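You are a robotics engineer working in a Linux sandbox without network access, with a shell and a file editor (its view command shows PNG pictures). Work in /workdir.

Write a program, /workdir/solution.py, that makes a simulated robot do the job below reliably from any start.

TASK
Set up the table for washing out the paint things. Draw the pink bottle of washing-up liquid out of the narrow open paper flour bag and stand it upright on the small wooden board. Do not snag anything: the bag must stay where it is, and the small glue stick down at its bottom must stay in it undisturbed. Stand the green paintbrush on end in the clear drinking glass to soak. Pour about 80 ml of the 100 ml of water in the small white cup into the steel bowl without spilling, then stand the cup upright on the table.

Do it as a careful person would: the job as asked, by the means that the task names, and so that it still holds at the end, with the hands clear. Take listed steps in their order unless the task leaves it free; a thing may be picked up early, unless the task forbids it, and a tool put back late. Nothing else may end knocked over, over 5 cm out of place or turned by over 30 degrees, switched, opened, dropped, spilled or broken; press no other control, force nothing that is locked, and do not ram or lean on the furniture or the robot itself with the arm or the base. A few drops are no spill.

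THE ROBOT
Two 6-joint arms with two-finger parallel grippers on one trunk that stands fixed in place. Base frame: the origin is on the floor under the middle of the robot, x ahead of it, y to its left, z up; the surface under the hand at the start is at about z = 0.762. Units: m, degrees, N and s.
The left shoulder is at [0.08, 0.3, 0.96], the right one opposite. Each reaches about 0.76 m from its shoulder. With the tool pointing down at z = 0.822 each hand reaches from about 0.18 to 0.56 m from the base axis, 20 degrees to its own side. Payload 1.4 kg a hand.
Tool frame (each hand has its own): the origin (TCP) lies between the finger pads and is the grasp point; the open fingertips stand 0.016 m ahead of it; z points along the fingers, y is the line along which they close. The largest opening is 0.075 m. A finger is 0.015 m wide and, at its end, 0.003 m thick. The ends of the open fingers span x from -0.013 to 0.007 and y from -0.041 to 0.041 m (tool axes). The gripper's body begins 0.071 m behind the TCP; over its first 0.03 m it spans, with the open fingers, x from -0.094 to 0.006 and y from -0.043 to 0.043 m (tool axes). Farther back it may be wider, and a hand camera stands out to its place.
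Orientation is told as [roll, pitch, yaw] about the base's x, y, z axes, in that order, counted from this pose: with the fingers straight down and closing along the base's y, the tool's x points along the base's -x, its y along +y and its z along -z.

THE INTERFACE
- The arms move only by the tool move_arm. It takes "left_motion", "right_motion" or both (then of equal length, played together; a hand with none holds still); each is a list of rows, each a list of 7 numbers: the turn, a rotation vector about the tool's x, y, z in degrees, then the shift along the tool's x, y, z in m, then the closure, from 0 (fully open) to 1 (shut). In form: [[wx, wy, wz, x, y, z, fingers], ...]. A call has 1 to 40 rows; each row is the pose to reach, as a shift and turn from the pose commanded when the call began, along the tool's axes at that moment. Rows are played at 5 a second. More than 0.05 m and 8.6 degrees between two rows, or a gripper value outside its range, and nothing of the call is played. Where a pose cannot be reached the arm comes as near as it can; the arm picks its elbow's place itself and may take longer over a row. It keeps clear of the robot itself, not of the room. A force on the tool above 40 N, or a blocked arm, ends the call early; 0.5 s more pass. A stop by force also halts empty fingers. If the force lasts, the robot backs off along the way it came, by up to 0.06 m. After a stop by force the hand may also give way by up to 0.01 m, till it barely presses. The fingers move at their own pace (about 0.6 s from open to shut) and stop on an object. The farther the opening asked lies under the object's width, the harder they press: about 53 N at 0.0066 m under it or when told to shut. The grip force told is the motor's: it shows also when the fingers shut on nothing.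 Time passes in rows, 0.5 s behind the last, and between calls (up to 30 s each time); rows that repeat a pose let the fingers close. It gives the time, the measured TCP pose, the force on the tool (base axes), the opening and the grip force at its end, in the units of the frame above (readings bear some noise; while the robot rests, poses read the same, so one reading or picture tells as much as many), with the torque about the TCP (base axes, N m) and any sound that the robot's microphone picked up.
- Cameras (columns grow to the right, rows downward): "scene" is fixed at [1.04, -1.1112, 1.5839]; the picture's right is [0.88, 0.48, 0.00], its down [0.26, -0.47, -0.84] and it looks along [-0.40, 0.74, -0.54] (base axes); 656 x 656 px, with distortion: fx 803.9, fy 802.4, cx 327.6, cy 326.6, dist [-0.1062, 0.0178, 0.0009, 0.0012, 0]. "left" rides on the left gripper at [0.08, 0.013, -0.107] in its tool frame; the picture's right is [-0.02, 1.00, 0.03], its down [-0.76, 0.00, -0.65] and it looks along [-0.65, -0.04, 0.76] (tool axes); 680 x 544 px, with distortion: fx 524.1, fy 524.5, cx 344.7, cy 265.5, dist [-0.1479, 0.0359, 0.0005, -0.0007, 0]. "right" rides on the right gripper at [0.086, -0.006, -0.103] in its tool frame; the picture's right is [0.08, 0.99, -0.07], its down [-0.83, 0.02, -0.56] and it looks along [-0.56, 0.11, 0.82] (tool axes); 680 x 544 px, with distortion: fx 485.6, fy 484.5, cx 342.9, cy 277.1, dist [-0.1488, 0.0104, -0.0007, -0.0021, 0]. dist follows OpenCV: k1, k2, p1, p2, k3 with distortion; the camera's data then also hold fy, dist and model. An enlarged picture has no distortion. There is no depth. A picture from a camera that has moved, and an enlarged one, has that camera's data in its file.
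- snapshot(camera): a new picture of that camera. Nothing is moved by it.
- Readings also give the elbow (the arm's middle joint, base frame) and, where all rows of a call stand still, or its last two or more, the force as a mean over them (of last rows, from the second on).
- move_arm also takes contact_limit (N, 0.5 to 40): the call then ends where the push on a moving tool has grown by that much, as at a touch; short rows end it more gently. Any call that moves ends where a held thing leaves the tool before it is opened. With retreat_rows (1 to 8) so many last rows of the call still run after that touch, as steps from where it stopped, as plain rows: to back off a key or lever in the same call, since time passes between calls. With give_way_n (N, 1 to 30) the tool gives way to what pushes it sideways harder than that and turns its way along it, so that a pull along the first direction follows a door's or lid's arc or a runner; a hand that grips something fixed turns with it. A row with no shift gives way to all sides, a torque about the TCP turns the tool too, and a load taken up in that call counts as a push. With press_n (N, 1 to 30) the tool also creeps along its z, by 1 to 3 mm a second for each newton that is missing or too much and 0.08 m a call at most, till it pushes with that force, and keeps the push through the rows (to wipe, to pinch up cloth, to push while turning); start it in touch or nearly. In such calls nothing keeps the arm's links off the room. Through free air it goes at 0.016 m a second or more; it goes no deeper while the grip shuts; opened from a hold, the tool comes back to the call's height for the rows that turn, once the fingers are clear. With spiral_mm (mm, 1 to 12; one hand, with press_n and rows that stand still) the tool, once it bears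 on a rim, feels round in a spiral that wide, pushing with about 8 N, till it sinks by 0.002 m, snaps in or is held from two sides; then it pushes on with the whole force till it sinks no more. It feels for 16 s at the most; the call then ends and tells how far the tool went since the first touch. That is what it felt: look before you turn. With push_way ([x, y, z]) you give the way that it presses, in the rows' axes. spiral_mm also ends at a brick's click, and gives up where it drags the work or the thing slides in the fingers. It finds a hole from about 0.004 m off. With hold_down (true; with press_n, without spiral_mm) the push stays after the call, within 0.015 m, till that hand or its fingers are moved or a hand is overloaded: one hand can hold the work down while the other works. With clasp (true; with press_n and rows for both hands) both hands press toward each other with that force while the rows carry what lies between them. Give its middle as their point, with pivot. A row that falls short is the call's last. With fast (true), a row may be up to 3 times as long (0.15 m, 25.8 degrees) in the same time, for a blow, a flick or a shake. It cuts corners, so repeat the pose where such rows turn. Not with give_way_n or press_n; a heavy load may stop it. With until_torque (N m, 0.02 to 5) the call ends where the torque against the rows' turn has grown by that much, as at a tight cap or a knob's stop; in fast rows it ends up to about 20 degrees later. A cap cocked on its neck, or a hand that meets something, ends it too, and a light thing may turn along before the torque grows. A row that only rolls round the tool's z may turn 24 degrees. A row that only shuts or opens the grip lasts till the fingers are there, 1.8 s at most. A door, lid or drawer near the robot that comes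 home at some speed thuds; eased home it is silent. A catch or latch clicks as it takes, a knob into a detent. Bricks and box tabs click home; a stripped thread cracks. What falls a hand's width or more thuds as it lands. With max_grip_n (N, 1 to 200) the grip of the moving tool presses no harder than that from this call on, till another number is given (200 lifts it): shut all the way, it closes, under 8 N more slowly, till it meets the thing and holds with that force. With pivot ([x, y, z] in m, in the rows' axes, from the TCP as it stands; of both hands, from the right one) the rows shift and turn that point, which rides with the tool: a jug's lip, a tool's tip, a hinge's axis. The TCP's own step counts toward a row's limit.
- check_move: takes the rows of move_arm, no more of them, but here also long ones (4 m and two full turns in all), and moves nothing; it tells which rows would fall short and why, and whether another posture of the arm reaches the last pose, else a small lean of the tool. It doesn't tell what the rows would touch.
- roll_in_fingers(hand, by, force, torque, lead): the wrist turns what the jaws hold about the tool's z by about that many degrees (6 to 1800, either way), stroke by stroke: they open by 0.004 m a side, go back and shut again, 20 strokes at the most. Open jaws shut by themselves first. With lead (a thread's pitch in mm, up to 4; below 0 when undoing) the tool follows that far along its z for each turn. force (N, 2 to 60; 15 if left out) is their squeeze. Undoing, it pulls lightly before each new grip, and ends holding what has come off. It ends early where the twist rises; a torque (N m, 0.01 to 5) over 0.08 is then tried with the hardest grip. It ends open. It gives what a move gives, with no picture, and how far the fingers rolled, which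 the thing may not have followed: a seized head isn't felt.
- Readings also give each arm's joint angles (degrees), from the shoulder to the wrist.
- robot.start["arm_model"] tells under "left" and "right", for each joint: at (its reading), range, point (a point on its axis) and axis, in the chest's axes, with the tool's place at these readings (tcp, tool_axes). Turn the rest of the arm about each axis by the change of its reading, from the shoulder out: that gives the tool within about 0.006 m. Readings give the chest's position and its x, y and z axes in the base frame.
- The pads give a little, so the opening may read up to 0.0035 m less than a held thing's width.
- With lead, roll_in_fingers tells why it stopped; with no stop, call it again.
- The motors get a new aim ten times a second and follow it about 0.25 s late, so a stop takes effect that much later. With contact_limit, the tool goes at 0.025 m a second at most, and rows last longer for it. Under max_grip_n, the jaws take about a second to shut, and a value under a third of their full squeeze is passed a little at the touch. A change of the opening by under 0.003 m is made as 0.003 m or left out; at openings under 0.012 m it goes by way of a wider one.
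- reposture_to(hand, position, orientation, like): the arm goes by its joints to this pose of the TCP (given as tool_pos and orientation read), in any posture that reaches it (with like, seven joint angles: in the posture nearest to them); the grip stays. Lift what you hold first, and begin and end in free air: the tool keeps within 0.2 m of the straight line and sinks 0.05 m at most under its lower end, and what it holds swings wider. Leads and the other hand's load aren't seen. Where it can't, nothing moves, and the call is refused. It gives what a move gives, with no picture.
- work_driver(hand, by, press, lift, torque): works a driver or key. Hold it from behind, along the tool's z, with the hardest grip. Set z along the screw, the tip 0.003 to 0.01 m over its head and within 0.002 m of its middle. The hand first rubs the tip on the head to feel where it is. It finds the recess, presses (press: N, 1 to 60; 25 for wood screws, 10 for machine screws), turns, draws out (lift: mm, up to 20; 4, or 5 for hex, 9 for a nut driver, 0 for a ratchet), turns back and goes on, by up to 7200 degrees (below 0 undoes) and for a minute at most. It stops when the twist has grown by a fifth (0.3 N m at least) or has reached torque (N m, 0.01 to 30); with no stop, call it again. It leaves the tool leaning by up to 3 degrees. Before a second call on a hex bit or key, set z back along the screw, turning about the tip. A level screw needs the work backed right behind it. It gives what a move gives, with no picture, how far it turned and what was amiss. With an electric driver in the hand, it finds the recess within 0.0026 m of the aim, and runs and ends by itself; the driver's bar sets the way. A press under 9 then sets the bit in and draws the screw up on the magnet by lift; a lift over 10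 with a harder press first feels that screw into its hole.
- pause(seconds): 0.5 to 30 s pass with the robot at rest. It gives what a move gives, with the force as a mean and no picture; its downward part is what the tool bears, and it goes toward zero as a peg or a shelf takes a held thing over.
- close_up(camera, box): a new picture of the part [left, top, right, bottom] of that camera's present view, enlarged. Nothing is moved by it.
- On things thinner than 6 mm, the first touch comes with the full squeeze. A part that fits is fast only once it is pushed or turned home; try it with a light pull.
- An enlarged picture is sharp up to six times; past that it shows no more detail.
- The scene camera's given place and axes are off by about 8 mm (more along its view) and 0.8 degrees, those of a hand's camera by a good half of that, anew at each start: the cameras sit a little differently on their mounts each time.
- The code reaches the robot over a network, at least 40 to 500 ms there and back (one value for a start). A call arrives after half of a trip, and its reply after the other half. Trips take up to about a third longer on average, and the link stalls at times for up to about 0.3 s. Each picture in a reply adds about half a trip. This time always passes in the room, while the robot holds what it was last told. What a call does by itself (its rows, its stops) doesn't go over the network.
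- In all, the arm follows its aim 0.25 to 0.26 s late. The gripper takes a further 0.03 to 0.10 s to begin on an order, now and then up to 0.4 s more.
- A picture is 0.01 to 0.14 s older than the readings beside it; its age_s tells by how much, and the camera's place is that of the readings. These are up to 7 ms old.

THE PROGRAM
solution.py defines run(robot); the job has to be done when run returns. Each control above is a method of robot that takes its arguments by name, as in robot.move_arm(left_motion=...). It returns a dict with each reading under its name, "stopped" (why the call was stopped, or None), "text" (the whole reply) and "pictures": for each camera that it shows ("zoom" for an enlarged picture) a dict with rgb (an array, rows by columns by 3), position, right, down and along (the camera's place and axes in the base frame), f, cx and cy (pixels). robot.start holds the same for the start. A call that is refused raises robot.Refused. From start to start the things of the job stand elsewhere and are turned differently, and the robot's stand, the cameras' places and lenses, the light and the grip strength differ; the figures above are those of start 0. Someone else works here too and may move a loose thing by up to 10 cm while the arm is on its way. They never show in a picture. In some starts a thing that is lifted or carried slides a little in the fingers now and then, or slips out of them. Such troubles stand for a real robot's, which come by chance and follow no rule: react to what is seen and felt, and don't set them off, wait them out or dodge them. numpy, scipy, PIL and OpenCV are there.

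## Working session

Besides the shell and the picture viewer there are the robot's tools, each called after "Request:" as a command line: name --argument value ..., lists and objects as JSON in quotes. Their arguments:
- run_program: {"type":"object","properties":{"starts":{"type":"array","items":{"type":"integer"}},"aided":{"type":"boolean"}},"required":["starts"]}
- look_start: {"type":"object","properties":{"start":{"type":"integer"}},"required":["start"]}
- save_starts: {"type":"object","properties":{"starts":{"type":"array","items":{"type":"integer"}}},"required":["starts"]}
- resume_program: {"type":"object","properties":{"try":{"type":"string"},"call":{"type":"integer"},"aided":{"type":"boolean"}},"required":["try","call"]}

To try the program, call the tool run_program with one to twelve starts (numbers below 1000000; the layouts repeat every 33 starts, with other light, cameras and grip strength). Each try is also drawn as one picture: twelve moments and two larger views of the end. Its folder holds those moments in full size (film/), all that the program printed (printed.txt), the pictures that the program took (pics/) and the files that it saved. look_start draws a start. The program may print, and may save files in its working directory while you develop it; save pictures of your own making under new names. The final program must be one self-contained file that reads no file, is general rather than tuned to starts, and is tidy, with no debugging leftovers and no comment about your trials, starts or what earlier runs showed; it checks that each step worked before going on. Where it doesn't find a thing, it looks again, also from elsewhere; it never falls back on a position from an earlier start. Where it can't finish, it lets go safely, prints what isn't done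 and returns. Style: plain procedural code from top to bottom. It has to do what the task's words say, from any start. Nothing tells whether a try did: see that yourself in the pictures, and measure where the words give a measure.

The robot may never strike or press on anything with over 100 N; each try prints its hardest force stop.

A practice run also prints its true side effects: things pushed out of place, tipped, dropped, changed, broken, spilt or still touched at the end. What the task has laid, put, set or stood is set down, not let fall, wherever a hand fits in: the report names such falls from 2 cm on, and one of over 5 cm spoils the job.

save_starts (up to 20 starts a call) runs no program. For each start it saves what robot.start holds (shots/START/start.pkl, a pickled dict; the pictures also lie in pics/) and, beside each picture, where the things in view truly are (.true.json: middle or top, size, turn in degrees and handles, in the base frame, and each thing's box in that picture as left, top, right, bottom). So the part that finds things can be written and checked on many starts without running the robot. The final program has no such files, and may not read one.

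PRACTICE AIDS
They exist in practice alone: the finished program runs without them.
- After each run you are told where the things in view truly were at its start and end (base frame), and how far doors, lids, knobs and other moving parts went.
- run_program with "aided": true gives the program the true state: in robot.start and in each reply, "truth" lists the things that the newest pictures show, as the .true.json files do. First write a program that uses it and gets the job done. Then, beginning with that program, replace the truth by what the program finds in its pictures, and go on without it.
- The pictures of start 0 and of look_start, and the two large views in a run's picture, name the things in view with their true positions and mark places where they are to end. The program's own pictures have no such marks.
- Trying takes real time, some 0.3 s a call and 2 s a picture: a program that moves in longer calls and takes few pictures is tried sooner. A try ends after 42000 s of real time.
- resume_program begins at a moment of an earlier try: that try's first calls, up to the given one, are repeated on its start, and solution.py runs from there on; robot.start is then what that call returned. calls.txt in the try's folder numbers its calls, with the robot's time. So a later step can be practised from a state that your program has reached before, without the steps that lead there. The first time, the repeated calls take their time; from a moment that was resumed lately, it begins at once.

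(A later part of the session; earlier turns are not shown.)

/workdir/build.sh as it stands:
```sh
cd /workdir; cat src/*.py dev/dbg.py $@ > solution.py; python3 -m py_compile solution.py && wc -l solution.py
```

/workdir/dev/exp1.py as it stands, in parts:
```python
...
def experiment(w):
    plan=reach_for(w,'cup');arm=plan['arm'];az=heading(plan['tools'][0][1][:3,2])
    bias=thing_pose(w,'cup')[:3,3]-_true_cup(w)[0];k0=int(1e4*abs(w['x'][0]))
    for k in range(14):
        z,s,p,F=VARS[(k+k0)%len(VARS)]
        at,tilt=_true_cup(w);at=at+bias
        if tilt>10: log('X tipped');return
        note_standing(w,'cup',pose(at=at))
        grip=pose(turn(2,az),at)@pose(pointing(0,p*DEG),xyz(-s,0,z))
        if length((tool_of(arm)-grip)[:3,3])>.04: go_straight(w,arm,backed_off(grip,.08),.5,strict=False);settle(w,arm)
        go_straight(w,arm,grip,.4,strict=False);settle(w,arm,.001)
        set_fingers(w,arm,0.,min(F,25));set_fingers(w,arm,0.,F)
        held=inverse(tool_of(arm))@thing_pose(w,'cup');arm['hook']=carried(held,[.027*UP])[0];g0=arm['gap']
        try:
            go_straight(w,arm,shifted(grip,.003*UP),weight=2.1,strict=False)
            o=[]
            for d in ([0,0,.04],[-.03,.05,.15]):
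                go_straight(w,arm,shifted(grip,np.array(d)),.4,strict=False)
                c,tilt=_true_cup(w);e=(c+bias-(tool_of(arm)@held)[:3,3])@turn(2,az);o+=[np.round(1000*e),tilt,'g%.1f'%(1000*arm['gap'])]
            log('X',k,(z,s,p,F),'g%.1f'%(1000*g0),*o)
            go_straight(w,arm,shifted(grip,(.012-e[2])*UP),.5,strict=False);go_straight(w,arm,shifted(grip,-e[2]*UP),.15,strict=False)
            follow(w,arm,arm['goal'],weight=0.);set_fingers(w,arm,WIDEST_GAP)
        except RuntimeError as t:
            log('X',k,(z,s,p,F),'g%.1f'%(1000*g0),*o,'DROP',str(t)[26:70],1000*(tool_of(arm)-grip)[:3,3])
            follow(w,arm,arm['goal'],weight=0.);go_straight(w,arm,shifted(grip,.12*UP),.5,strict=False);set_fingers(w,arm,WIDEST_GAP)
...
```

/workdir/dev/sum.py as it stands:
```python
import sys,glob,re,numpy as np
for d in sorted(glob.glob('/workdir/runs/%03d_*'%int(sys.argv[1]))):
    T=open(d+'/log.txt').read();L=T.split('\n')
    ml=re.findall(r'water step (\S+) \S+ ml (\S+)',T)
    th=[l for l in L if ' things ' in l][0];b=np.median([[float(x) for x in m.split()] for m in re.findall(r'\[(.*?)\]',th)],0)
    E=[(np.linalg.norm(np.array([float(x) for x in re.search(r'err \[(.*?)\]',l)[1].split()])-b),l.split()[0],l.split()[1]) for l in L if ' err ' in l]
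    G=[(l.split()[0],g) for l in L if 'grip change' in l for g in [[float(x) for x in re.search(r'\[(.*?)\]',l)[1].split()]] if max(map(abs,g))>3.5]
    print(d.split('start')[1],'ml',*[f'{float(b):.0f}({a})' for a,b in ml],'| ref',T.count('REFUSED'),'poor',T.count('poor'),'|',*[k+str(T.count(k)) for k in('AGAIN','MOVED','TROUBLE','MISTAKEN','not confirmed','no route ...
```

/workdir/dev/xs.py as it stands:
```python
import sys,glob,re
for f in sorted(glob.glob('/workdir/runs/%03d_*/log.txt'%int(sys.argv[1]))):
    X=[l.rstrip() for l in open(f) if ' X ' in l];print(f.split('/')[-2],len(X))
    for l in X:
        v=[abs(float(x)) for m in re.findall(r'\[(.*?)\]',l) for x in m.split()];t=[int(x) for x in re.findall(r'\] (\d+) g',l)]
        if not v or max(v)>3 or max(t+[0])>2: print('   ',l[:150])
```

```bash
cd /workdir; python3 dev/sum.py 26; grep -H -E "pour psi|  low " runs/026*/log.txt | cut -c15-140 | sed 's/.log.txt//'
```

```text
42 ml 99(0.21) 81(0.25) 19(0.24) | ref 0 poor 4 | TROUBLE1 slide1 | err 119:pinched:5 132:slid:3 | slides
46 ml 99(0.20) 24(0.03) | ref 0 poor 0 | | err 180:down:4 93:grip:3 | slides
47 ml 99(0.20) 22(0.18) | ref 0 poor 0 | | err 106:grip:1 99:grip:1 | slides
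50 ml 99(0.21) 19(0.22) | ref 0 poor 0 | slide1 | err 142:lifted:21 96:slid:16 | slides 142:18,9,2
63 ml 98(0.18) 21(0.17) | ref 0 poor 1 | | err 149:down:3 101:grip:3 | slides
95 ml 99(0.18) 18(0.18) | ref 1 poor 1 | slide1 | err 99:slid:11 91:pinched:9 | slides
42:213   low 6 [ 35.2 -37.9 -0.6]
42:322   low 4 [ 19.2 -25.3 -3.9]
42:339   pour psi 56 lip [-52.3 -23. 163.8] 125.39 grip [-4. 4.9 25.7] pitch 35
46:100   low 6 [-18.1 60.1 4.5]
46:113   pour psi -51 lip [-15.5 -9. 116.4] 90.08 grip [-6.7 2.1 41.5] pitch 28
47: 73   low 9 [ 92. -23.2 -2.1]
47: 88   pour psi -36 lip [ -3.9 10.3 136. ] 96.21 grip [-0.4 -0.8 34. ] pitch 45
50:158   pour psi 49 lip [-66.2 -12.2 171.6] 128.07 grip [ 1.8 -1.7 55.1] pitch 34
63: 85   low 5 [40.2 12. -0.2]
63: 97   pour psi -43 lip [ -2.8 -1.8 107.8] 88.66 grip [-1.6 -0.2 32.5] pitch 38
95:167   low 8 [72.9 33.4 -2.3]
95:188   pour psi 67 lip [-78.7 -5.2 166.9] 137.42 grip [-5.3 3.2 34.5] pitch 33
```

```bash
cd /workdir; sed -i 's/^VARS=.*/VARS=[(.021,.0,48,200)]/; s/for k in range(14)/for k in range(16)/' dev/exp1.py; bash build.sh dev/exp1.py
```

```text
2121 solution.py
```

Request:
run_program --starts '[63,45,62]' --aided true

```text
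start 63: the program ran to its end; ended at 419 s after 286 calls; force stops 0; side effects: none; picture: runs/027_start63/film.png
truly, at the start (base frame, m): washing-up liquid middle [0.549, 0.277, 0.874], turned -86.0 degrees; breakfast board middle [0.407, 0.418, 0.764], turned 167.0 degrees; paintbrush middle [0.352, 0.078, 0.765], turned 160.0 degrees; glass top [0.682, 0.139, 0.767], turned -68.0 degrees; paint cup middle [0.419, -0.179, 0.788], turned 81.0 degrees; steel bowl middle [0.625, -0.119, 0.804], turned 90.0 degrees; bag of flour middle [0.55, 0.262, 0.852], turned -86.0 degrees; glass middle [0.682, 0.139, 0.806], turned -68.0 degrees
truly, at the end (base frame, m): washing-up liquid middle [0.549, 0.277, 0.874], turned -86.0 degrees; breakfast board middle [0.407, 0.418, 0.764], turned 167.0 degrees; paintbrush middle [0.352, 0.078, 0.765], turned 160.0 degrees; glass top [0.682, 0.139, 0.767], turned -68.0 degrees; paint cup middle [0.422, -0.177, 0.788], turned 76.0 degrees; steel bowl middle [0.625, -0.119, 0.804], turned 90.0 degrees; wall table top [1.55, 0.164, 0.758], turned -82.0 degrees; bag of flour middle [0.55, 0.262, 0.852], turned -86.0 degrees

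start 45: the program ran to its end; ended at 419 s after 291 calls; force stops 0; side effects: none; picture: runs/027_start45/film.png
truly, at the start (base frame, m): washing-up liquid middle [0.502, -0.284, 0.88], turned -133.0 degrees; breakfast board middle [0.514, 0.002, 0.77], turned -135.0 degrees; paintbrush middle [0.267, -0.297, 0.771], turned 24.0 degrees; glass top [0.1, -0.636, 0.773], turned -59.0 degrees; paint cup middle [0.51, -0.472, 0.794], turned -154.0 degrees; steel bowl middle [0.284, -0.519, 0.81], turned -134.0 degrees; bag of flour middle [0.492, -0.295, 0.858], turned -133.0 degrees; glass middle [0.1, -0.636, 0.812], turned -59.0 degrees
truly, at the end (base frame, m): washing-up liquid middle [0.503, -0.284, 0.88], turned -132.0 degrees; breakfast board middle [0.514, 0.002, 0.77], turned -135.0 degrees; paintbrush middle [0.267, -0.297, 0.771], turned 24.0 degrees; glass top [0.1, -0.636, 0.773], turned -59.0 degrees; paint cup middle [0.496, -0.46, 0.794], turned -149.0 degrees; steel bowl middle [0.284, -0.519, 0.81], turned -134.0 degrees; wall table top [1.231, -1.065, 0.764], turned -129.0 degrees; bag of flour middle [0.493, -0.295, 0.858], turned -132.0 degrees

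start 62: the program ran to its end; ended at 479 s after 308 calls; force stops 0; side effects: something was spilt; picture: runs/027_start62/film.png
truly, at the start (base frame, m): washing-up liquid middle [0.635, 0.021, 0.884], turned -85.0 degrees; breakfast board middle [0.63, 0.195, 0.774], turned -84.0 degrees; paintbrush middle [0.452, -0.129, 0.775], turned 28.0 degrees; paint cup middle [0.567, -0.435, 0.799], turned 19.0 degrees; steel bowl middle [0.831, -0.317, 0.815], turned 50.0 degrees; bag of flour middle [0.637, 0.006, 0.862], turned -85.0 degrees; glass middle [0.747, -0.056, 0.817], turned -61.0 degrees
truly, at the end (base frame, m): washing-up liquid middle [0.635, 0.021, 0.884], turned -85.0 degrees; breakfast board middle [0.63, 0.195, 0.774], turned -84.0 degrees; paintbrush middle [0.452, -0.129, 0.775], turned 28.0 degrees; glass top [0.747, -0.056, 0.777], turned -61.0 degrees; paint cup middle [0.569, -0.417, 0.799], turned 5.0 degrees; steel bowl middle [0.831, -0.317, 0.815], turned 50.0 degrees; wall table top [1.636, -0.057, 0.768], turned -81.0 degrees
```

```bash
cd /workdir; python3 dev/xs.py 27
```

```text
027_start45 16
     78 X 0 (0.021, 0.0, 48, 200) g62.4 [-12. 0. -44.] 1 g62.0 [-13. -1. -44.] 2 g62.0
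    228 X 7 (0.021, 0.0, 48, 200) g59.7 [ 3. -0. -29.] 3 g62.0 [ 2. -1. -28.] 4 g62.0
    315 X 11 (0.021, 0.0, 48, 200) g59.3 [-0. 0. 0.] 0 g59.3 [-1. -1. -0.] 3 g59.3
    336 X 12 (0.021, 0.0, 48, 200) g60.8 [ -4. 1. -30.] 2 g62.0 [ -3. -1. -30.] 1 g62.0
    401 X 15 (0.021, 0.0, 48, 200) g59.3 [-0. 1. -0.] 0 g59.3 [-0. -1. 1.] 4 g59.3
027_start62 16
    117 X 1 (0.021, 0.0, 48, 200) g62.6 [ -4. 2. -42.] 1 g63.1 [ -5. 3. -42.] 1 g63.1
    141 X 2 (0.021, 0.0, 48, 200) g60.0 [-0. 1. 0.] 0 g60.0 [-1. 1. -0.] 3 g59.5
    165 X 3 (0.021, 0.0, 48, 200) g59.8 [2. 1. 1.] 0 g59.8 [-0. 1. 1.] 4 g59.5
    213 X 5 (0.021, 0.0, 48, 200) g59.5 [1. 1. 0.] 0 g59.5 [ 8. 0. -38.] 23 g62.4
    242 X 6 (0.021, 0.0, 48, 200) g62.9 [ -1. 2. -40.] 0 g62.6 DROP (stopped in row 5 (right hand): the held thi [-1.7 14.1 88.4]
    271 X 7 (0.021, 0.0, 48, 200) g59.8 [ 1. 4. -0.] 1 g59.8 [-0. 4. 1.] 4 g59.3
    343 X 10 (0.021, 0.0, 48, 200) g59.5 [-1. 2. -1.] 1 g59.5 [-1. 2. -1.] 4 g59.5
    413 X 13 (0.021, 0.0, 48, 200) g59.5 [-1. 2. -0.] 0 g59.5 [ 1. 2. -2.] 3 g59.5
027_start63 16
    121 X 2 (0.021, 0.0, 48, 200) g59.9 [ 7. 3. -41.] 2 g62.4 [ 8. 3. -41.] 2 g62.4
    191 X 5 (0.021, 0.0, 48, 200) g59.8 [ 3. 1. -27.] 1 g62.2 [ 3. -0. -29.] 1 g62.2
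    319 X 11 (0.021, 0.0, 48, 200) g59.4 [ 0. -0. 0.] 0 g59.4 [ 0. 1. -0.] 3 g59.4
    359 X 13 (0.021, 0.0, 48, 200) g59.5 [ 5. 0. -33.] 6 g62.2 [ 6. 0. -32.] 5 g62.2
```

```bash
cd /workdir && ls src dev && wc -l src/*.py && cat build.sh && cat src/h_plan.py
```

```text
dev:
base.py
cal1.py
cal2.py
cal3.py
cuponly.py
dbg.py
ed.py
exp1.py
exp2.py
exp3.py
fr.py
kin0.py
levels_8.pkl
metric.py
mv.py
ov.py
ova.py
par.sh
pourtest.py
pre.py
shapefit.py
sum.py
t1.py
t10.py
t11.py
t12.py
t13.py
t14.py
t2.py
t3.py
t4.py
t5.py
t6.py
t7.py
t8.py
t9.py
xs.py

src:
a_geom.py
b_vision.py
c_know.py
d_room.py
e_look.py
f_move.py
g_find.py
h_plan.py
i_steps.py
j_job.py
   180 src/a_geom.py
   281 src/b_vision.py
   210 src/c_know.py
   154 src/d_room.py
   152 src/e_look.py
   158 src/f_move.py
   144 src/g_find.py
   272 src/h_plan.py
   275 src/i_steps.py
   208 src/j_job.py
  2034 total
cd /workdir; cat src/*.py dev/dbg.py $@ > solution.py; python3 -m py_compile solution.py && wc -l solution.py


# ---------------------------------------------------------------- choosing how to do things

# A way to do something follows from a row of numbers between 0 and 1, its knobs; the best row is bred from random ones.
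# A way is made of legs: the tool poses that an arm passes, what it carries there and what it is meant to come close to.
GOES_TO = {"bottle": "board", "brush": "glass", "cup": "bowl"}
GRIP_WIDTH = {"bottle": 2 * COLLAR_RADIUS, "brush": 2 * BRUSH_RADIUS, "cup": 0.065}
OPENING = {"bottle": WIDEST_GAP, "brush": 0.04, "cup": WIDEST_GAP}
FULL_TILT = 69 * DEG
AWKWARD, SHAKY, UNFIT = 12.0, 25.0, 50.0

# Points that the water may pass, in the axes of the cup's lip, for several tilts and speeds.
STREAM = np.array([xyz(speed * np.sqrt(fall / 4.9), 0, -fall) @ turn(1, tilt * DEG) for tilt in (28, 45, 70)
                   for speed in (0.0, 0.25) for fall in (0.005, 0.015, 0.03, 0.05, 0.08, 0.11)])


def between(knobs, low, high):
    return low + (high - low) * next(knobs)


def lack(have, enough, least):
    """The cost of having less room than is enough; it soon passes UNFIT for less than the least."""
    share = np.maximum(enough - have, 0) / (enough - least)
    return 1.5 * share + 5 * UNFIT * np.maximum(share - 1, 0)


def leg(arm, tools, near=(), load=None, gap=WIDEST_GAP):
    return {"arm": arm, "tools": np.stack(tools, 1), "near": near, "load": load, "gap": GRIP_WIDTH[load[0]] if load else gap}


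def backed_off(tools, by):
    return shifted(tools, -by * tools[..., :3, 2] + 0.2 * by * UP)


def facing(arm, knobs, frames, held):
    """The poses of a held thing, turned about the vertical so that the hand points more or less away from its shoulder."""
    wanted = heading(frames[..., :3, 3] - arm["shoulder"]) + between(knobs, -130, 130) * DEG
    return pose(turn(2, wanted - heading((frames @ inverse(held))[..., :3, 2])) @ frames[..., :3, :3], frames[..., :3, 3])


def distance_to(w, arm, name):
    """How far a thing is from an arm's shoulder, seen from above."""
    return length((thing_pose(w, name)[:3, 3] - arm["shoulder"])[:2])


def in_bag(w):
    """Whether the bottle stands in the bag."""
    return "bag" in w["things"] and length((thing_pose(w, "bag") - thing_pose(w, "bottle"))[:2, 3]) < 0.045


def swivelled(held, angle):
    """A bottle's pose in the tool after the hand has pitched up: past what the pads' friction bears, it swings down."""
    return pose(turn(1, np.maximum(angle - 7.5 * DEG, 0))) @ held


def taking_legs(w, arm, knobs, name, frames):
    """Ways to take a resting thing: their legs, their costs, and the thing's poses in the tool."""
    at = frames[..., :3, 3]
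    aside = between(knobs, -100, 100) * DEG
    azimuth = heading(at - arm["shoulder"]) + aside
    rise, swivel = (0.022 if name == "cup" else 0.04) * UP, 0.0
    if name == "bottle":
        pitch = between(knobs, -3, 40) * DEG
        grip = pose(pointing(azimuth, pitch), at + COLLAR_HEIGHT * UP)
        cost = 2 * abs(aside) + abs(pitch - 15 * DEG)
        if in_bag(w):
            swivel, strain = np.maximum(between(knobs, -15, 30), 0) * DEG, np.maximum(between(knobs, -0.5, 1), 0)[:, None]
            inward = unit((thing_pose(w, "bag")[:3, 3] - at) * [1, 1, 0])
            rise = (2 * BAG_HALF[2] + 0.02 - 0.014 * strain) * UP + (0.006 + 0.014 * strain) * inward
            rise += 0.004 * strain * unit(arm["shoulder"] - at)
            cost += 6 * swivel + strain[:, 0]
    elif name == "cup":
        pitch, height = between(knobs, 22, 70) * DEG, between(knobs, 0.025, 0.054)
        short = np.maximum(between(knobs, -0.006, 0.011), 0)
        grip = pose(turn(2, azimuth), at) @ pose(pointing(0, pitch), xyz(-short, 0, height))
        cost = 0.3 * abs(aside) + abs(pitch - 35 * DEG) + 50 * abs(height - 0.033) + (short / 0.007) ** 2
        cost += SHAKY * np.clip(np.maximum(height - 0.042, short - 0.007) / 0.003, 0, 1)
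    else:
        tilt, roll, along = between(knobs, -35, 35) * DEG, between(knobs, -25, 25) * DEG, between(knobs, -0.075, -0.03)
        axes = turn(0, roll) @ turn(2, np.pi * (aside > 0)) @ turn(1, tilt) @ turn(0, np.pi)
        tips = carried(pose(axes), [[x, y, 0.016] for x in (0.006, -0.01) for y in (-0.008, 0.008)])[..., 2].min(1)
        grip = frames @ pose(axes, xyz(along, 0, -BRUSH_RADIUS - tips))
        cost = abs(tilt) + 4 * abs(roll) + 15 * abs(along + 0.045)
    lifted = shifted(grip, rise) @ pose(turn(1, -swivel))
    held = swivelled(inverse(grip) @ frames, swivel)
    gap = 0.016 if name == "brush" else WIDEST_GAP
    return [leg(arm, [backed_off(grip, 0.075), grip], [name], gap=gap), leg(arm, [lifted], [name], (name, held))], cost, held


def sliding_legs(w, arm, knobs, name):
    """Ways to pinch the wall of a cup or bowl that is all but out of reach, at the rim, and slide it nearer."""
    frame, side = thing_pose(w, name), np.sign(between(knobs, -1, 1))
    away = turn(2, heading(frame[:3, 3] - arm["shoulder"]))
    if name == "cup":
        short, dip, pitch = between(knobs, 0.004, 0.032), between(knobs, 0.006, 0.011), between(knobs, 15, 45) * DEG
        at = xyz(-short, side * (0.0325 - 0.2 * short), CUP_HEIGHT + 0.005 + 0.016 * np.sin(pitch) - dip)
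        grip = pose(away @ turn(2, between(knobs, -30, 30) * DEG), frame[:3, 3]) @ pose(pointing(0, pitch), at)
        pull = xyz(between(knobs, -0.1, -0.02), between(knobs, -0.06, 0.06), 0)
        cost, radius = 400 * (short - dip) + 30 * pull[:, 0] + 10 * abs(pull[:, 1]) + 7, CUP_TOP
    else:
        lean, slant, veer = between(knobs, 15, 42) * DEG, between(knobs, -45, 45) * DEG, between(knobs, -50, 50) * DEG
        axes = turn(1, lean) @ turn(0, slant) @ turn(2, side * np.pi / 2) @ turn(0, np.pi)
        grip = pose(away @ turn(2, between(knobs, 110, 250) * DEG), frame[:3, 3]) @ pose(axes, [BOWL_TOP - 0.003, 0, BOWL_HEIGHT])
        pull = -0.045 * turn(2, veer)[..., 0]
        cost, radius = 10 * (lean - 15 * DEG) + abs(slant) + 3 * abs(veer), BOWL_TOP
    there = shifted(grip, pull @ away.T)
    legs = [leg(arm, [backed_off(shifted(grip, 0.035 * UP), 0.02), grip], [name]),
            leg(arm, [(grip + there) / 2, there], [name]),
            leg(arm, [there, backed_off(shifted(there, 0.02 * UP), 0.05)], [name])]
    free = np.min([elbow_room(w, frame[:3, 3] + share * pull @ away.T, name) for share in (0.5, 1)], 0) - radius
    return legs, cost + lack(free, 0.03, 0.005)


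def setting_legs(arm, name, held, frames, near=()):
    """The legs to set a held thing down at these poses."""
    down = frames @ inverse(held)
    return [leg(arm, [shifted(down, 0.04 * UP), down], [name, *near], (name, held)),
            leg(arm, [down, backed_off(down, 0.07)], [name], gap=OPENING[name])]


def board_legs(w, arm, knobs, held):
    off = xyz(between(knobs, -0.01, 0.01), between(knobs, -0.035, 0.035), 2 * BOARD_HALF[2])
    frames = facing(arm, knobs, thing_pose(w, "board") @ pose(at=off), held)
    return setting_legs(arm, "bottle", held, frames, ["board"]), 20 * length(off[:, :2] * [2, 1])


def glass_legs(w, arm, knobs, held):
    """The brush goes straight down into the glass, bristles first, and is then leaned toward the rim, away from the hand."""
    tip = thing_pose(w, "glass")[:3, 3] + GLASS_FLOOR * UP
    upright = facing(arm, knobs, pose(turn(1, np.pi / 2), tip), held)[:, :3, :3]
    from_tip = pose(at=[-BRUSH_HALF, 0, 0]) @ inverse(held)
    down = pose(upright, tip + 0.004 * UP) @ from_tip
    lean, aside = between(knobs, 3, 14) * DEG, between(knobs, -np.pi, np.pi)
    toward = heading(down[:, :3, 2]) + aside
    leaning = pose(turn(2, toward) @ turn(1, lean) @ turn(2, -toward) @ upright, tip) @ from_tip
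    legs = [leg(arm, [shifted(down, 0.11 * UP)], ["brush"], ("brush", held)),
            leg(arm, [down, leaning], ["brush"], gap=GRIP_WIDTH["brush"]),
            leg(arm, [leaning, backed_off(leaning, 0.09)], ["brush"])]
    return legs, 4 * (14 * DEG - lean) + 0.2 * abs(aside)


def pouring_legs(w, arm, knobs, held):
    """The cup comes in where the hand's camera sees it over the bowl's rim. It turns about a lip from which no water runs over the hand."""
    bowl = thing_pose(w, "bowl")[:3, 3]
    away = turn(2, heading(bowl - arm["shoulder"]))
    aside = between(knobs, -85, 85) * DEG
    off = xyz(between(knobs, -0.085, 0.05), between(knobs, -0.05, 0.05), between(knobs, 0.06, 0.17))
    drop, back = between(knobs, -0.04, 0.08), np.maximum(between(knobs, -0.05, 0.1), 0)
    lip = held @ pose(turn(2, heading(inverse(held)[..., :3, 2]) + aside)) @ pose(at=[CUP_TOP, 0, CUP_HEIGHT])
    level = facing(arm, knobs, pose(at=bowl + off @ away.T), lip)
    tools = [shifted(level, xyz(-back * (share == 0), 0, (1 - share) * drop) @ away.T)
             @ pose(turn(1, share * FULL_TILT)) @ inverse(lip) for share in np.linspace(0, 1, 5)]
    rise = np.maximum(bowl[2] + BOWL_HEIGHT + 0.02 - (tools[0] @ arm["seat"])[:, 2, 3], 0.01)
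    dry = gripper_distance(carried(lip, STREAM), GRIP_WIDTH["cup"]).min(-1)
    farthest = length((carried(level, [[0, 0, 0], [0.025, 0, 0]]) - bowl)[..., :2]).max(1)
    cost = (farthest / 0.04) ** 2 + lack(BOWL_TOP - farthest, 0.035, 0.024) + 16 * off[:, 2] + 8 * abs(drop) + 5 * back
    legs = [leg(arm, part, ["cup"], ("cup", held)) for part in ([shifted(tools[0], xyz(0, 0, rise))], tools)]
    return legs, cost + 2 * lack(dry - 0.02 * abs(aside) * (dry < 0.005), 0.016, 0.008)


def using_legs(w, arm, knobs, name, held):
    return {"bottle": board_legs, "brush": glass_legs, "cup": pouring_legs}[name](w, arm, knobs, held)


def free_places(w, knobs, name, near):
    """Resting poses between a point and the other things, where there is sure to be table, and what each costs."""
    corners = np.array([thing_pose(w, other)[:3, 3] for other in w["things"] if other != name])
    shares = np.stack([next(knobs) ** 6 + 1e-9 for _ in corners], 1)
    places = near + next(knobs)[:, None] * (shares @ corners / shares.sum(1, keepdims=True) - near)
    places[:, 2] = table_height(w) + resting_height(w, name, places)
    cost = 3 * length((places - near)[:, :2]) + 30 * np.maximum(0.065 - elbow_room(w, places, name), 0)
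    return pose(turn(2, between(knobs, -np.pi, np.pi)), places), cost


def rated(w, legs, cost, to_beat):
    """Add to each way's cost for cramped postures, long moves and little room. It is over UNFIT where a way won't do."""
    postures = [joints_for(part["arm"], part["tools"]) for part in legs]
    whole = np.concatenate(postures, 1)
    moves = abs(np.diff(whole, axis=1)).max(2).sum(1) + abs(whole[:, 0] - legs[0]["arm"]["goal"]).max(1)
    rooms = np.concatenate([room_at(part["arm"], part["tools"]) for part in legs], 1)
    cost = cost + 0.2 * moves + 0.3 * abs(whole[..., 4] - np.pi / 2).max(1) ** 2
    cost += 3 * np.maximum(12 * DEG - rooms, 0).sum(1) + lack(rooms.min(1), 12 * DEG, 3 * DEG)
    some = np.argsort(np.maximum(cost, to_beat), kind="stable")[:len(cost) // 6]
    total = np.full(len(cost), np.inf)
    total[some] = cost[some]
    for part, q in zip(legs, postures):
        load = part["load"] and (part["load"][0], np.broadcast_to(part["load"][1], (len(q), 4, 4))[some, None])
        q = np.linspace(q[some, 0], q[some, 1], 3, axis=1) if q.shape[1] == 2 else q[some]
        total[some] += lack(clearance(w, part["arm"], q, part["near"], load, part["gap"]).min(1), 0.02, 0.005)
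    return total


def breed(w, make):
    """Breed a cheap way. make(knobs) gives the legs and costs of as many ways as there are rows of knobs."""
    dice, size = w["dice"], (600, 32)
    rows, parents, costs = dice.random((5000, 32)), np.zeros((0, 32)), np.zeros(0)
    for generation in range(40):
        parents, costs = np.vstack([parents, rows]), np.r_[costs, rated(w, *make(iter(rows.T)), costs.max(initial=0))]
        best = np.argsort(costs)[:max(200 // (generation + 1), 25)]
        parents, costs = parents[best], costs[best]
        if costs[-1] < 1.03 * costs[0]:
            break
        mother, father, stranger = dice.choice(parents, (3, size[0]))
        changes = dice.normal(size=size) * (dice.random(size) < 0.25) * 0.3 * 0.02 ** dice.random((size[0], 1))
        rows = np.clip(mother + changes + dice.random((size[0], 1)) ** 2 * (father - stranger), 0, 1)
    legs = make(iter(parents[:1].T))[0]
    w["legs"] = [dict(part, arm=part["arm"]["name"]) for part in legs]  #DBG
    return {"arm": legs[0]["arm"], "cost": costs[0], "tools": [part["tools"][0] for part in legs]}


def best_way(w, make):
    """The best of several breeds, where the first only just does or only just fails."""
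    ways = [breed(w, make)]
    for good_enough in (5, 6, 8, 12, 20, 30):
        if good_enough < min(way["cost"] for way in ways) < 4 * UNFIT:
            ways.append(breed(w, make))
    return min(ways, key=lambda way: way["cost"])


def plan_taking(w, name):
    """The best way to take a thing and use it; or, where there is no safe one, to move it first to where there is."""
    def direct(arm, knobs, frames):
        legs, cost, held = taking_legs(w, arm, knobs, name, frames)
        more, more_cost = using_legs(w, arm, knobs, name, held)
        return legs + more, cost + more_cost

    def relayed(first, second, knobs):
        legs, cost, held = taking_legs(w, first, knobs, name, here)
        there, place_cost = free_places(w, knobs, name, here[:3, 3])
        more, more_cost = direct(second, knobs, there)
        there = there if name == "brush" else facing(first, knobs, there, held)
        return legs + setting_legs(first, name, held, there) + more, cost + place_cost + 2 * more_cost

    here = thing_pose(w, name)
    arms = [arm for arm in free_arms(w, here[:3, 3]) if distance_to(w, arm, name) < 0.8 + BOWL_TOP * (name == "bowl")]
    users = [arm for arm in w["arms"].values() if name in GOES_TO and distance_to(w, arm, GOES_TO[name]) < 0.82]
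    plans = [dict(best_way(w, lambda knobs: direct(first, knobs, here)), kind="direct")
             for first in arms for second in users if first is second]
    if name in ("cup", "bowl") and all(plan["cost"] > AWKWARD for plan in plans):
        plans += [dict(best_way(w, lambda knobs: sliding_legs(w, arm, knobs, name)), kind="slide")
                  for arm in arms if distance_to(w, arm, name) > 0.62]
    if all(plan["cost"] > (SHAKY if name == "cup" else UNFIT) for plan in plans):
        plans += [dict(best_way(w, lambda knobs: relayed(first, second, knobs)), kind="relay")
                  for first in arms for second in users]
    if all(plan["cost"] > UNFIT for plan in plans):
        raise RuntimeError(f"no way was found to take and use the {name}")
    return min(plans, key=lambda plan: plan["cost"])


def plan_using(w, arm):
    """The best way to use what a hand holds, as it now sits in the fingers."""
    plan = best_way(w, lambda knobs: using_legs(w, arm, knobs, *load_of(w, arm)))
    if plan["cost"] > UNFIT:
        raise RuntimeError(f"the {load_of(w, arm)[0]} can't be brought to its place in this grip")
    return plan["tools"]


def plan_setting(w, arm, near):
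    """The best way to set what a hand holds on the table near a point. A cup may touch down with its far edge first."""
    def make(knobs):
        frames, cost = free_places(w, knobs, name, near)
        frames = frames if name == "brush" else facing(arm, knobs, frames, held)
        lean = np.maximum(between(knobs, -10, 14), 0) * DEG * (name == "cup")
        edge = pose(turn(2, heading(inverse(held)[:3, 2]))) @ pose(at=[CUP_FOOT, 0, 0])
        return setting_legs(arm, name, held, frames @ edge @ pose(turn(1, lean)) @ inverse(edge)), 5 * cost + 25 * lean

    name, held = load_of(w, arm)
    plan = best_way(w, make)
    if plan["cost"] > 3 * UNFIT:
        raise RuntimeError(f"there is no place to set the {name} down")
    return plan["tools"]
```

```bash
cd /workdir && cat src/i_steps.py
```

```text
# ---------------------------------------------------------------- taking and setting down

WEIGHT = {"bottle": 4.6, "brush": 0.15, "cup": 1.95}
BALANCE_HEIGHT = {"bottle": 0.09, "brush": 0.0, "cup": 0.027}


def moved_with(w, tools, name, before):
    """Tool poses that were planned for a thing at an earlier pose, made to fit its present one."""
    now = thing_pose(w, name)
    return now @ inverse(before) @ tools if name == "brush" else shifted(tools, (now - before)[:3, 3])


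def has_moved(w, name, before):
    change = difference(before, thing_pose(w, name))
    return length(change[:3]) > 0.015 or (name in ("brush", "board") and abs(change[5]) > 8 * DEG)


def look_closely(w, arm, name, like):
    if aim_camera(w, arm, name, middle_of(w, name), like, 0.22 + SHAPES[name][2]) and name in sight_all(w, arm["name"]):
        return
    locate(w, name, arm)


def reach_for(w, name):
    """Bring an open hand around a thing, looking again at each stage. Gives the plan for it."""
    goals = [GOES_TO[name]] if name in GOES_TO else []
    for _ in range(5):
        review(w)
        for needed in goals + ["bag"] * (name == "bottle") + [name]:
            locate(w, needed)
        for arm in w["arms"].values():
            park(w, arm)
        plan, before = plan_taking(w, name), thing_pose(w, name)
        arm, (ready, grip) = plan["arm"], plan["tools"][0]
        doubt_stretch(w, arm)
        log("plan", name, arm["name"], plan["cost"], plan["kind"], joints_for(arm, grip) / DEG)  #DBG
        for seen in goals * (plan["kind"] == "direct") + [name]:
            look_closely(w, arm, seen, (PARKED + joints_for(arm, ready)) / 2)
        if has_moved(w, name, before):
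            log("  MOVED", name, 1000 * difference(before, thing_pose(w, name))[:3])  #DBG
            continue
        travel(w, arm, joints_for(arm, moved_with(w, ready, name, before)))
        stretched = joints_for(arm, grip)[2] < 55 * DEG
        for short in ((0.47, 0.24, 0.1, 0.0, None) if stretched else (0.47, 0.0, None)):
            locate(w, name, arm)
            if has_moved(w, name, before):
                log("  MOVED", name, short, 1000 * difference(before, thing_pose(w, name))[:3])  #DBG
                go_straight(w, arm, ready, 0.4)
                set_fingers(w, arm, WIDEST_GAP)
                break
            if short is None:
                return dict(plan, tools=[moved_with(w, tools, name, before) for tools in plan["tools"]])
            if short == 0 and name == "brush":
                set_fingers(w, arm, OPENING[name])
            stage = nudged(grip, (short + 0.16 * (name == "brush")) * difference(grip, ready))
            go_straight(w, arm, moved_with(w, stage, name, before), 0.4)
            settle(w, arm, 0.001)
    raise RuntimeError(f"the {name} doesn't stay in its place")


def between_the_pads(name, held):
    """A thing's pose in the tool after the pads have centred it and lined it up."""
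    axis = held[:3, 0 if name == "brush" else 2]
    held = pose(from_vector(np.cross(axis, unit(axis * [1, 0, 1])))) @ held
    return shifted(held, [0, -held[1, 3], 0])


def sink_round_collar(w, arm, grip):
    """Lower half-shut fingers into the bag's mouth, so that a bottle that slides stays between them. Gives the shift."""
    sink = -np.clip(0.004 - 0.03 * grip[2, 2], 0.003, 0.01) * UP
    set_fingers(w, arm, GRIP_WIDTH["bottle"] + 0.016)
    go_straight(w, arm, shifted(grip, sink), 0.2)
    settle(w, arm)
    return sink


def close_on(w, arm, name, grip):
    """Shut the fingers on a thing, gently and then firmly, and take up its weight."""
    go_straight(w, arm, shifted(grip, -0.003 * (name == "brush") * UP), 0.2)
    log_state(w, arm, name, "at grip")  #DBG
    set_fingers(w, arm, 0.0, 25)
    set_fingers(w, arm, 0.0)
    if abs(arm["gap"] - GRIP_WIDTH[name]) > 0.007:
        raise RuntimeError(f"the fingers missed the {name}")
    held = between_the_pads(name, inverse(tool_of(arm)) @ thing_pose(w, name))
    note_held(w, arm, name, held, [0.003, 0.0007, 0.003, DEG, 3 * DEG, DEG])
    arm["hook"] = carried(held, [BALANCE_HEIGHT[name] * UP])[0]
    go_straight(w, arm, shifted(grip, 0.003 * UP), weight=WEIGHT[name])


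def bear_load(w, arm):
    """Judge the load's weight by how far the arm hangs under its goal, and make up for it."""
    blur = friction(arm, arm["q"], arm["weight"])
    yields = levers(arm, arm["q"], arm["hook"]) / STIFFNESS / blur
    extra = yields @ ((arm["q"] - arm["goal"]) / blur) / (yields @ yields + 1)
    log("  extra weight", extra)  #DBG
    follow(w, arm, arm["goal"], weight=arm["weight"] + np.clip(extra, -1, 1))
    settle(w, arm, 0.002)


def draw_out(w, arm, grip, lifted):
    """Draw the bottle up in short stages, easing toward the bag's middle once it is past the glue stick."""
    held, change = load_of(w, arm)[1], difference(grip, lifted)
    for share in np.linspace(0.2, 1, 5):
        late = max(share - 0.4, 0) / 0.6
        hanging = swivelled(held, late * length(change[3:]))
        arm["hook"] = carried(hanging, [BALANCE_HEIGHT["bottle"] * UP])[0]
        go_straight(w, arm, nudged(grip, change * [late, late, share, late, late, late]), 0.25)
        log_state(w, arm, "bottle", "draw")  #DBG
        settle(w, arm, 0.003, 1)
        if arm["read"][2] < 58 * DEG:
            note_held(w, arm, "bottle", hanging, [0.002, 0.0007, 0.002, DEG, DEG, DEG])
            look_at(w, "scene", "bottle")
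    note_held(w, arm, "bottle", hanging, [0.003, 0.0007, 0.003, DEG, DEG, DEG])


def lift(w, arm, name, grip, lifted):
    go_straight(w, arm, shifted(grip, 0.015 * UP), 0.2)
    if name != "brush":
        bear_load(w, arm)
    if name == "bottle":
        draw_out(w, arm, grip, lifted)
    else:
        go_straight(w, arm, lifted, 0.3)
        log_state(w, arm, name, "lifted")  #DBG


def is_holding(arm, name):
    return arm["closure"] == 1 and arm["gap"] > 0.5 * GRIP_WIDTH[name]


def check_grip(w, arm):
    """Measure anew how the thing sits in the fingers. Where it doesn't show as before, look for it farther down."""
    def shows_at(guess):
        note_held(w, arm, name, guess, [0.006, 0.0007, 0.006, 0.5 * DEG, (1 if name == "bottle" else 8) * DEG, 0.5 * DEG])
        return "there" in [look_at(w, camera, name) for camera in (arm["name"], "scene", other_arm(w, arm)["name"])]

    name, held = load_of(w, arm)
    if not is_holding(arm, name):
        raise RuntimeError(f"the {name} has slipped out of the fingers")
    down = unit(tool_of(arm)[2, :3] * [-1, 0, -1])
    if not any(shows_at(shifted(held, slid * down)) for slid in ([0] if name == "bottle" else [0, 0.018, 0.033])):
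        note_held(w, arm, name, held, [0.001] * 3 + [DEG] * 3)
    for _ in range(2):
        if length(w["x"][w["things"][name]["slot"][:3]]) > 0.005:
            shows_at(load_of(w, arm)[1])
    arm["hook"] = carried(load_of(w, arm)[1], [BALANCE_HEIGHT[name] * UP])[0]
    log_state(w, arm, name, "grip change %s" % (difference(np.eye(4), load_of(w, arm)[1] @ inverse(held)) / np.repeat([1e-3, DEG], 3))[[0, 2, 4]])  #DBG


def put(w, arm, down, away):
    """Hand the load's weight over to what is just under it, open the fingers and draw the hand back."""
    name = load_of(w, arm)[0]
    go_straight(w, arm, shifted(down, -0.002 * UP), 0.1)
    follow(w, arm, arm["goal"], weight=0.0)
    log_state(w, arm, name, "down")  #DBG
    note_standing(w, name, thing_pose(w, name), STANDING * [0.15, 0.15, 1, 1, 1, 0.3])
    set_fingers(w, arm, OPENING[name])
    settle(w, arm, 0.003, 1)
    go_straight(w, arm, away, 0.4)
    if OPENING[name] < WIDEST_GAP:
        set_fingers(w, arm, WIDEST_GAP)


def set_down(w, arm, tools):
    (above, down), (_, away) = tools
    travel(w, arm, joints_for(arm, above), 0.5)
    go_straight(w, arm, shifted(down, 0.012 * UP), 0.3)
    settle(w, arm, 0.002)
    put(w, arm, down, away)


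def slide_nearer(w, name, plan):
    """Close gently on the wall of the cup or bowl, draw it over the table and let it go."""
    arm, ((_, grip), _, (there, away)) = plan["arm"], plan["tools"]
    for lower in (0.0, 0.003, 0.006):
        if lower:
            set_fingers(w, arm, 0.06)
            go_straight(w, arm, shifted(grip, -lower * UP), 0.2)
            settle(w, arm)
        held = inverse(tool_of(arm)) @ thing_pose(w, name)
        log_state(w, arm, name, "at wall")  #DBG
        for gap in (0.024, 0.018, 0.012, 0.0):
            set_fingers(w, arm, gap, 15 if name == "cup" else 8)
        if arm["gap"] > 0.001:
            break
    else:
        raise RuntimeError(f"the fingers missed the {name}'s wall")
    log_state(w, arm, name, "pinched")  #DBG
    go_straight(w, arm, shifted(there, -lower * UP), 0.12)
    note_standing(w, name, tool_of(arm) @ held, STANDING * [0.25, 0.25, 1, 1, 1, 1])
    log_state(w, arm, name, "slid")  #DBG
    set_fingers(w, arm, 0.05)
    go_straight(w, arm, away, 0.3)
    set_fingers(w, arm, WIDEST_GAP)


def take(w, name):
    """Get a thing into a hand that can use it, by way of another place on the table if need be."""
    for _ in range(5):
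        plan = reach_for(w, name)
        if plan["kind"] == "slide":
            slide_nearer(w, name, plan)
            continue
        arm, before, (_, grip), lifted, *further = plan["arm"], thing_pose(w, name), *plan["tools"]
        sink = sink_round_collar(w, arm, grip) if name == "bottle" else 0.0
        close_on(w, arm, name, shifted(grip, sink))
        lift(w, arm, name, shifted(grip, sink), shifted(lifted[0], sink))
        check_grip(w, arm)
        if plan["kind"] == "direct":
            return arm
        slide = inverse(grip) @ before @ inverse(load_of(w, arm)[1])
        set_down(w, arm, [tools @ slide for tools in further[:2]])
    raise RuntimeError(f"the {name} could not be taken in a grip that will do")


def carry_low(w, arm, toward):
    """Carry the cup straight toward a point, just over the table, for as long as the way is clear there."""
    here, at = tool_at(arm, arm["goal"]), thing_pose(w, "cup")[:3, 3]
    swing = heading(toward - arm["shoulder"]) - heading(at - arm["shoulder"])
    line = nudged(here, np.linspace(0.04, 1, 25)[:, None] * np.r_[(toward - at)[:2], 0, 0, 0, swing])
    clear = (clearance(w, arm, joints_for(arm, line), load=load_of(w, arm)) > 0.024) & (room_at(arm, line) > 8 * DEG)
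    if clear[:3].all():
        go_straight(w, arm, line[np.cumprod(clear).sum() - 1], 0.3)
        log("  low", np.cumprod(clear).sum(), 1000 * (tool_of(arm) - here)[:3, 3])  #DBG
        settle(w, arm, 0.003, 1)
        check_grip(w, arm)
    if inverse(load_of(w, arm)[1])[2, 3] > CUP_HEIGHT + 0.005:
        raise RuntimeError("the cup has slid too far in the fingers")


def bring(w, name):
    """Take a thing and carry it over its goal, making sure of both there. Gives the arm and the tool poses that follow."""
    arm, goal = take(w, name), GOES_TO[name]
    park(w, other_arm(w, arm))
    for first in (True, False, False, False):
        review(w)
        if first and name == "cup":
            carry_low(w, arm, middle_of(w, goal))
        tools, before, held = plan_using(w, arm), thing_pose(w, goal), load_of(w, arm)[1]
        travel(w, arm, joints_for(arm, tools[0][0]), 0.8 if name == "brush" else 0.5)
        settle(w, arm, 0.003)
        locate(w, goal, arm)
        check_grip(w, arm)
        slide = held @ inverse(load_of(w, arm)[1])
        tools = [moved_with(w, part, goal, before) @ slide for part in tools]
        slid = length(difference(np.eye(4), slide) * [1, 1, 1, 0.1, 0.1, 0.1]) > 0.008
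        if room_at(arm, np.concatenate(tools)).min() > 0 and not slid and not has_moved(w, goal, before):
            return arm, tools
        log("  AGAIN", slid, goal, 1000 * difference(before, thing_pose(w, goal))[:3])  #DBG
    raise RuntimeError(f"the {name} could not be brought over the {goal}")


def recover(w, arm):
    """After trouble: back off, set down what is still held, let go and withdraw."""
    load = load_of(w, arm)
    if load and not is_holding(arm, load[0]):
        del w["things"][load[0]]
        load, arm["came_from"] = None, None
        follow(w, arm, arm["goal"], weight=0.0)
    if arm["came_from"] is not None:
        behind = arm["came_from"][:length(arm["came_from"] - arm["q"]).argmin() + 1][::-1]
        follow(w, arm, behind[length((tool_at(arm, behind) - tool_of(arm))[:, :3, 3]) < 0.06], 0.4)
    if load:
        check_grip(w, arm)
        set_down(w, arm, plan_setting(w, arm, thing_pose(w, load[0])[:3, 3]))
    elif arm["closure"] > 0 or clearance(w, arm, arm["q"]) < 0.015:
        set_fingers(w, arm, arm["gap"] + 0.015)
        go_straight(w, arm, backed_off(tool_of(arm), 0.07), 0.4)
        set_fingers(w, arm, WIDEST_GAP)
    park(w, arm)
    if arm.pop("was_stopped", False):
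        arm["order"], arm["goal"] = orders_for(arm, arm["q"], arm["way"], 0.0), arm["q"]
```

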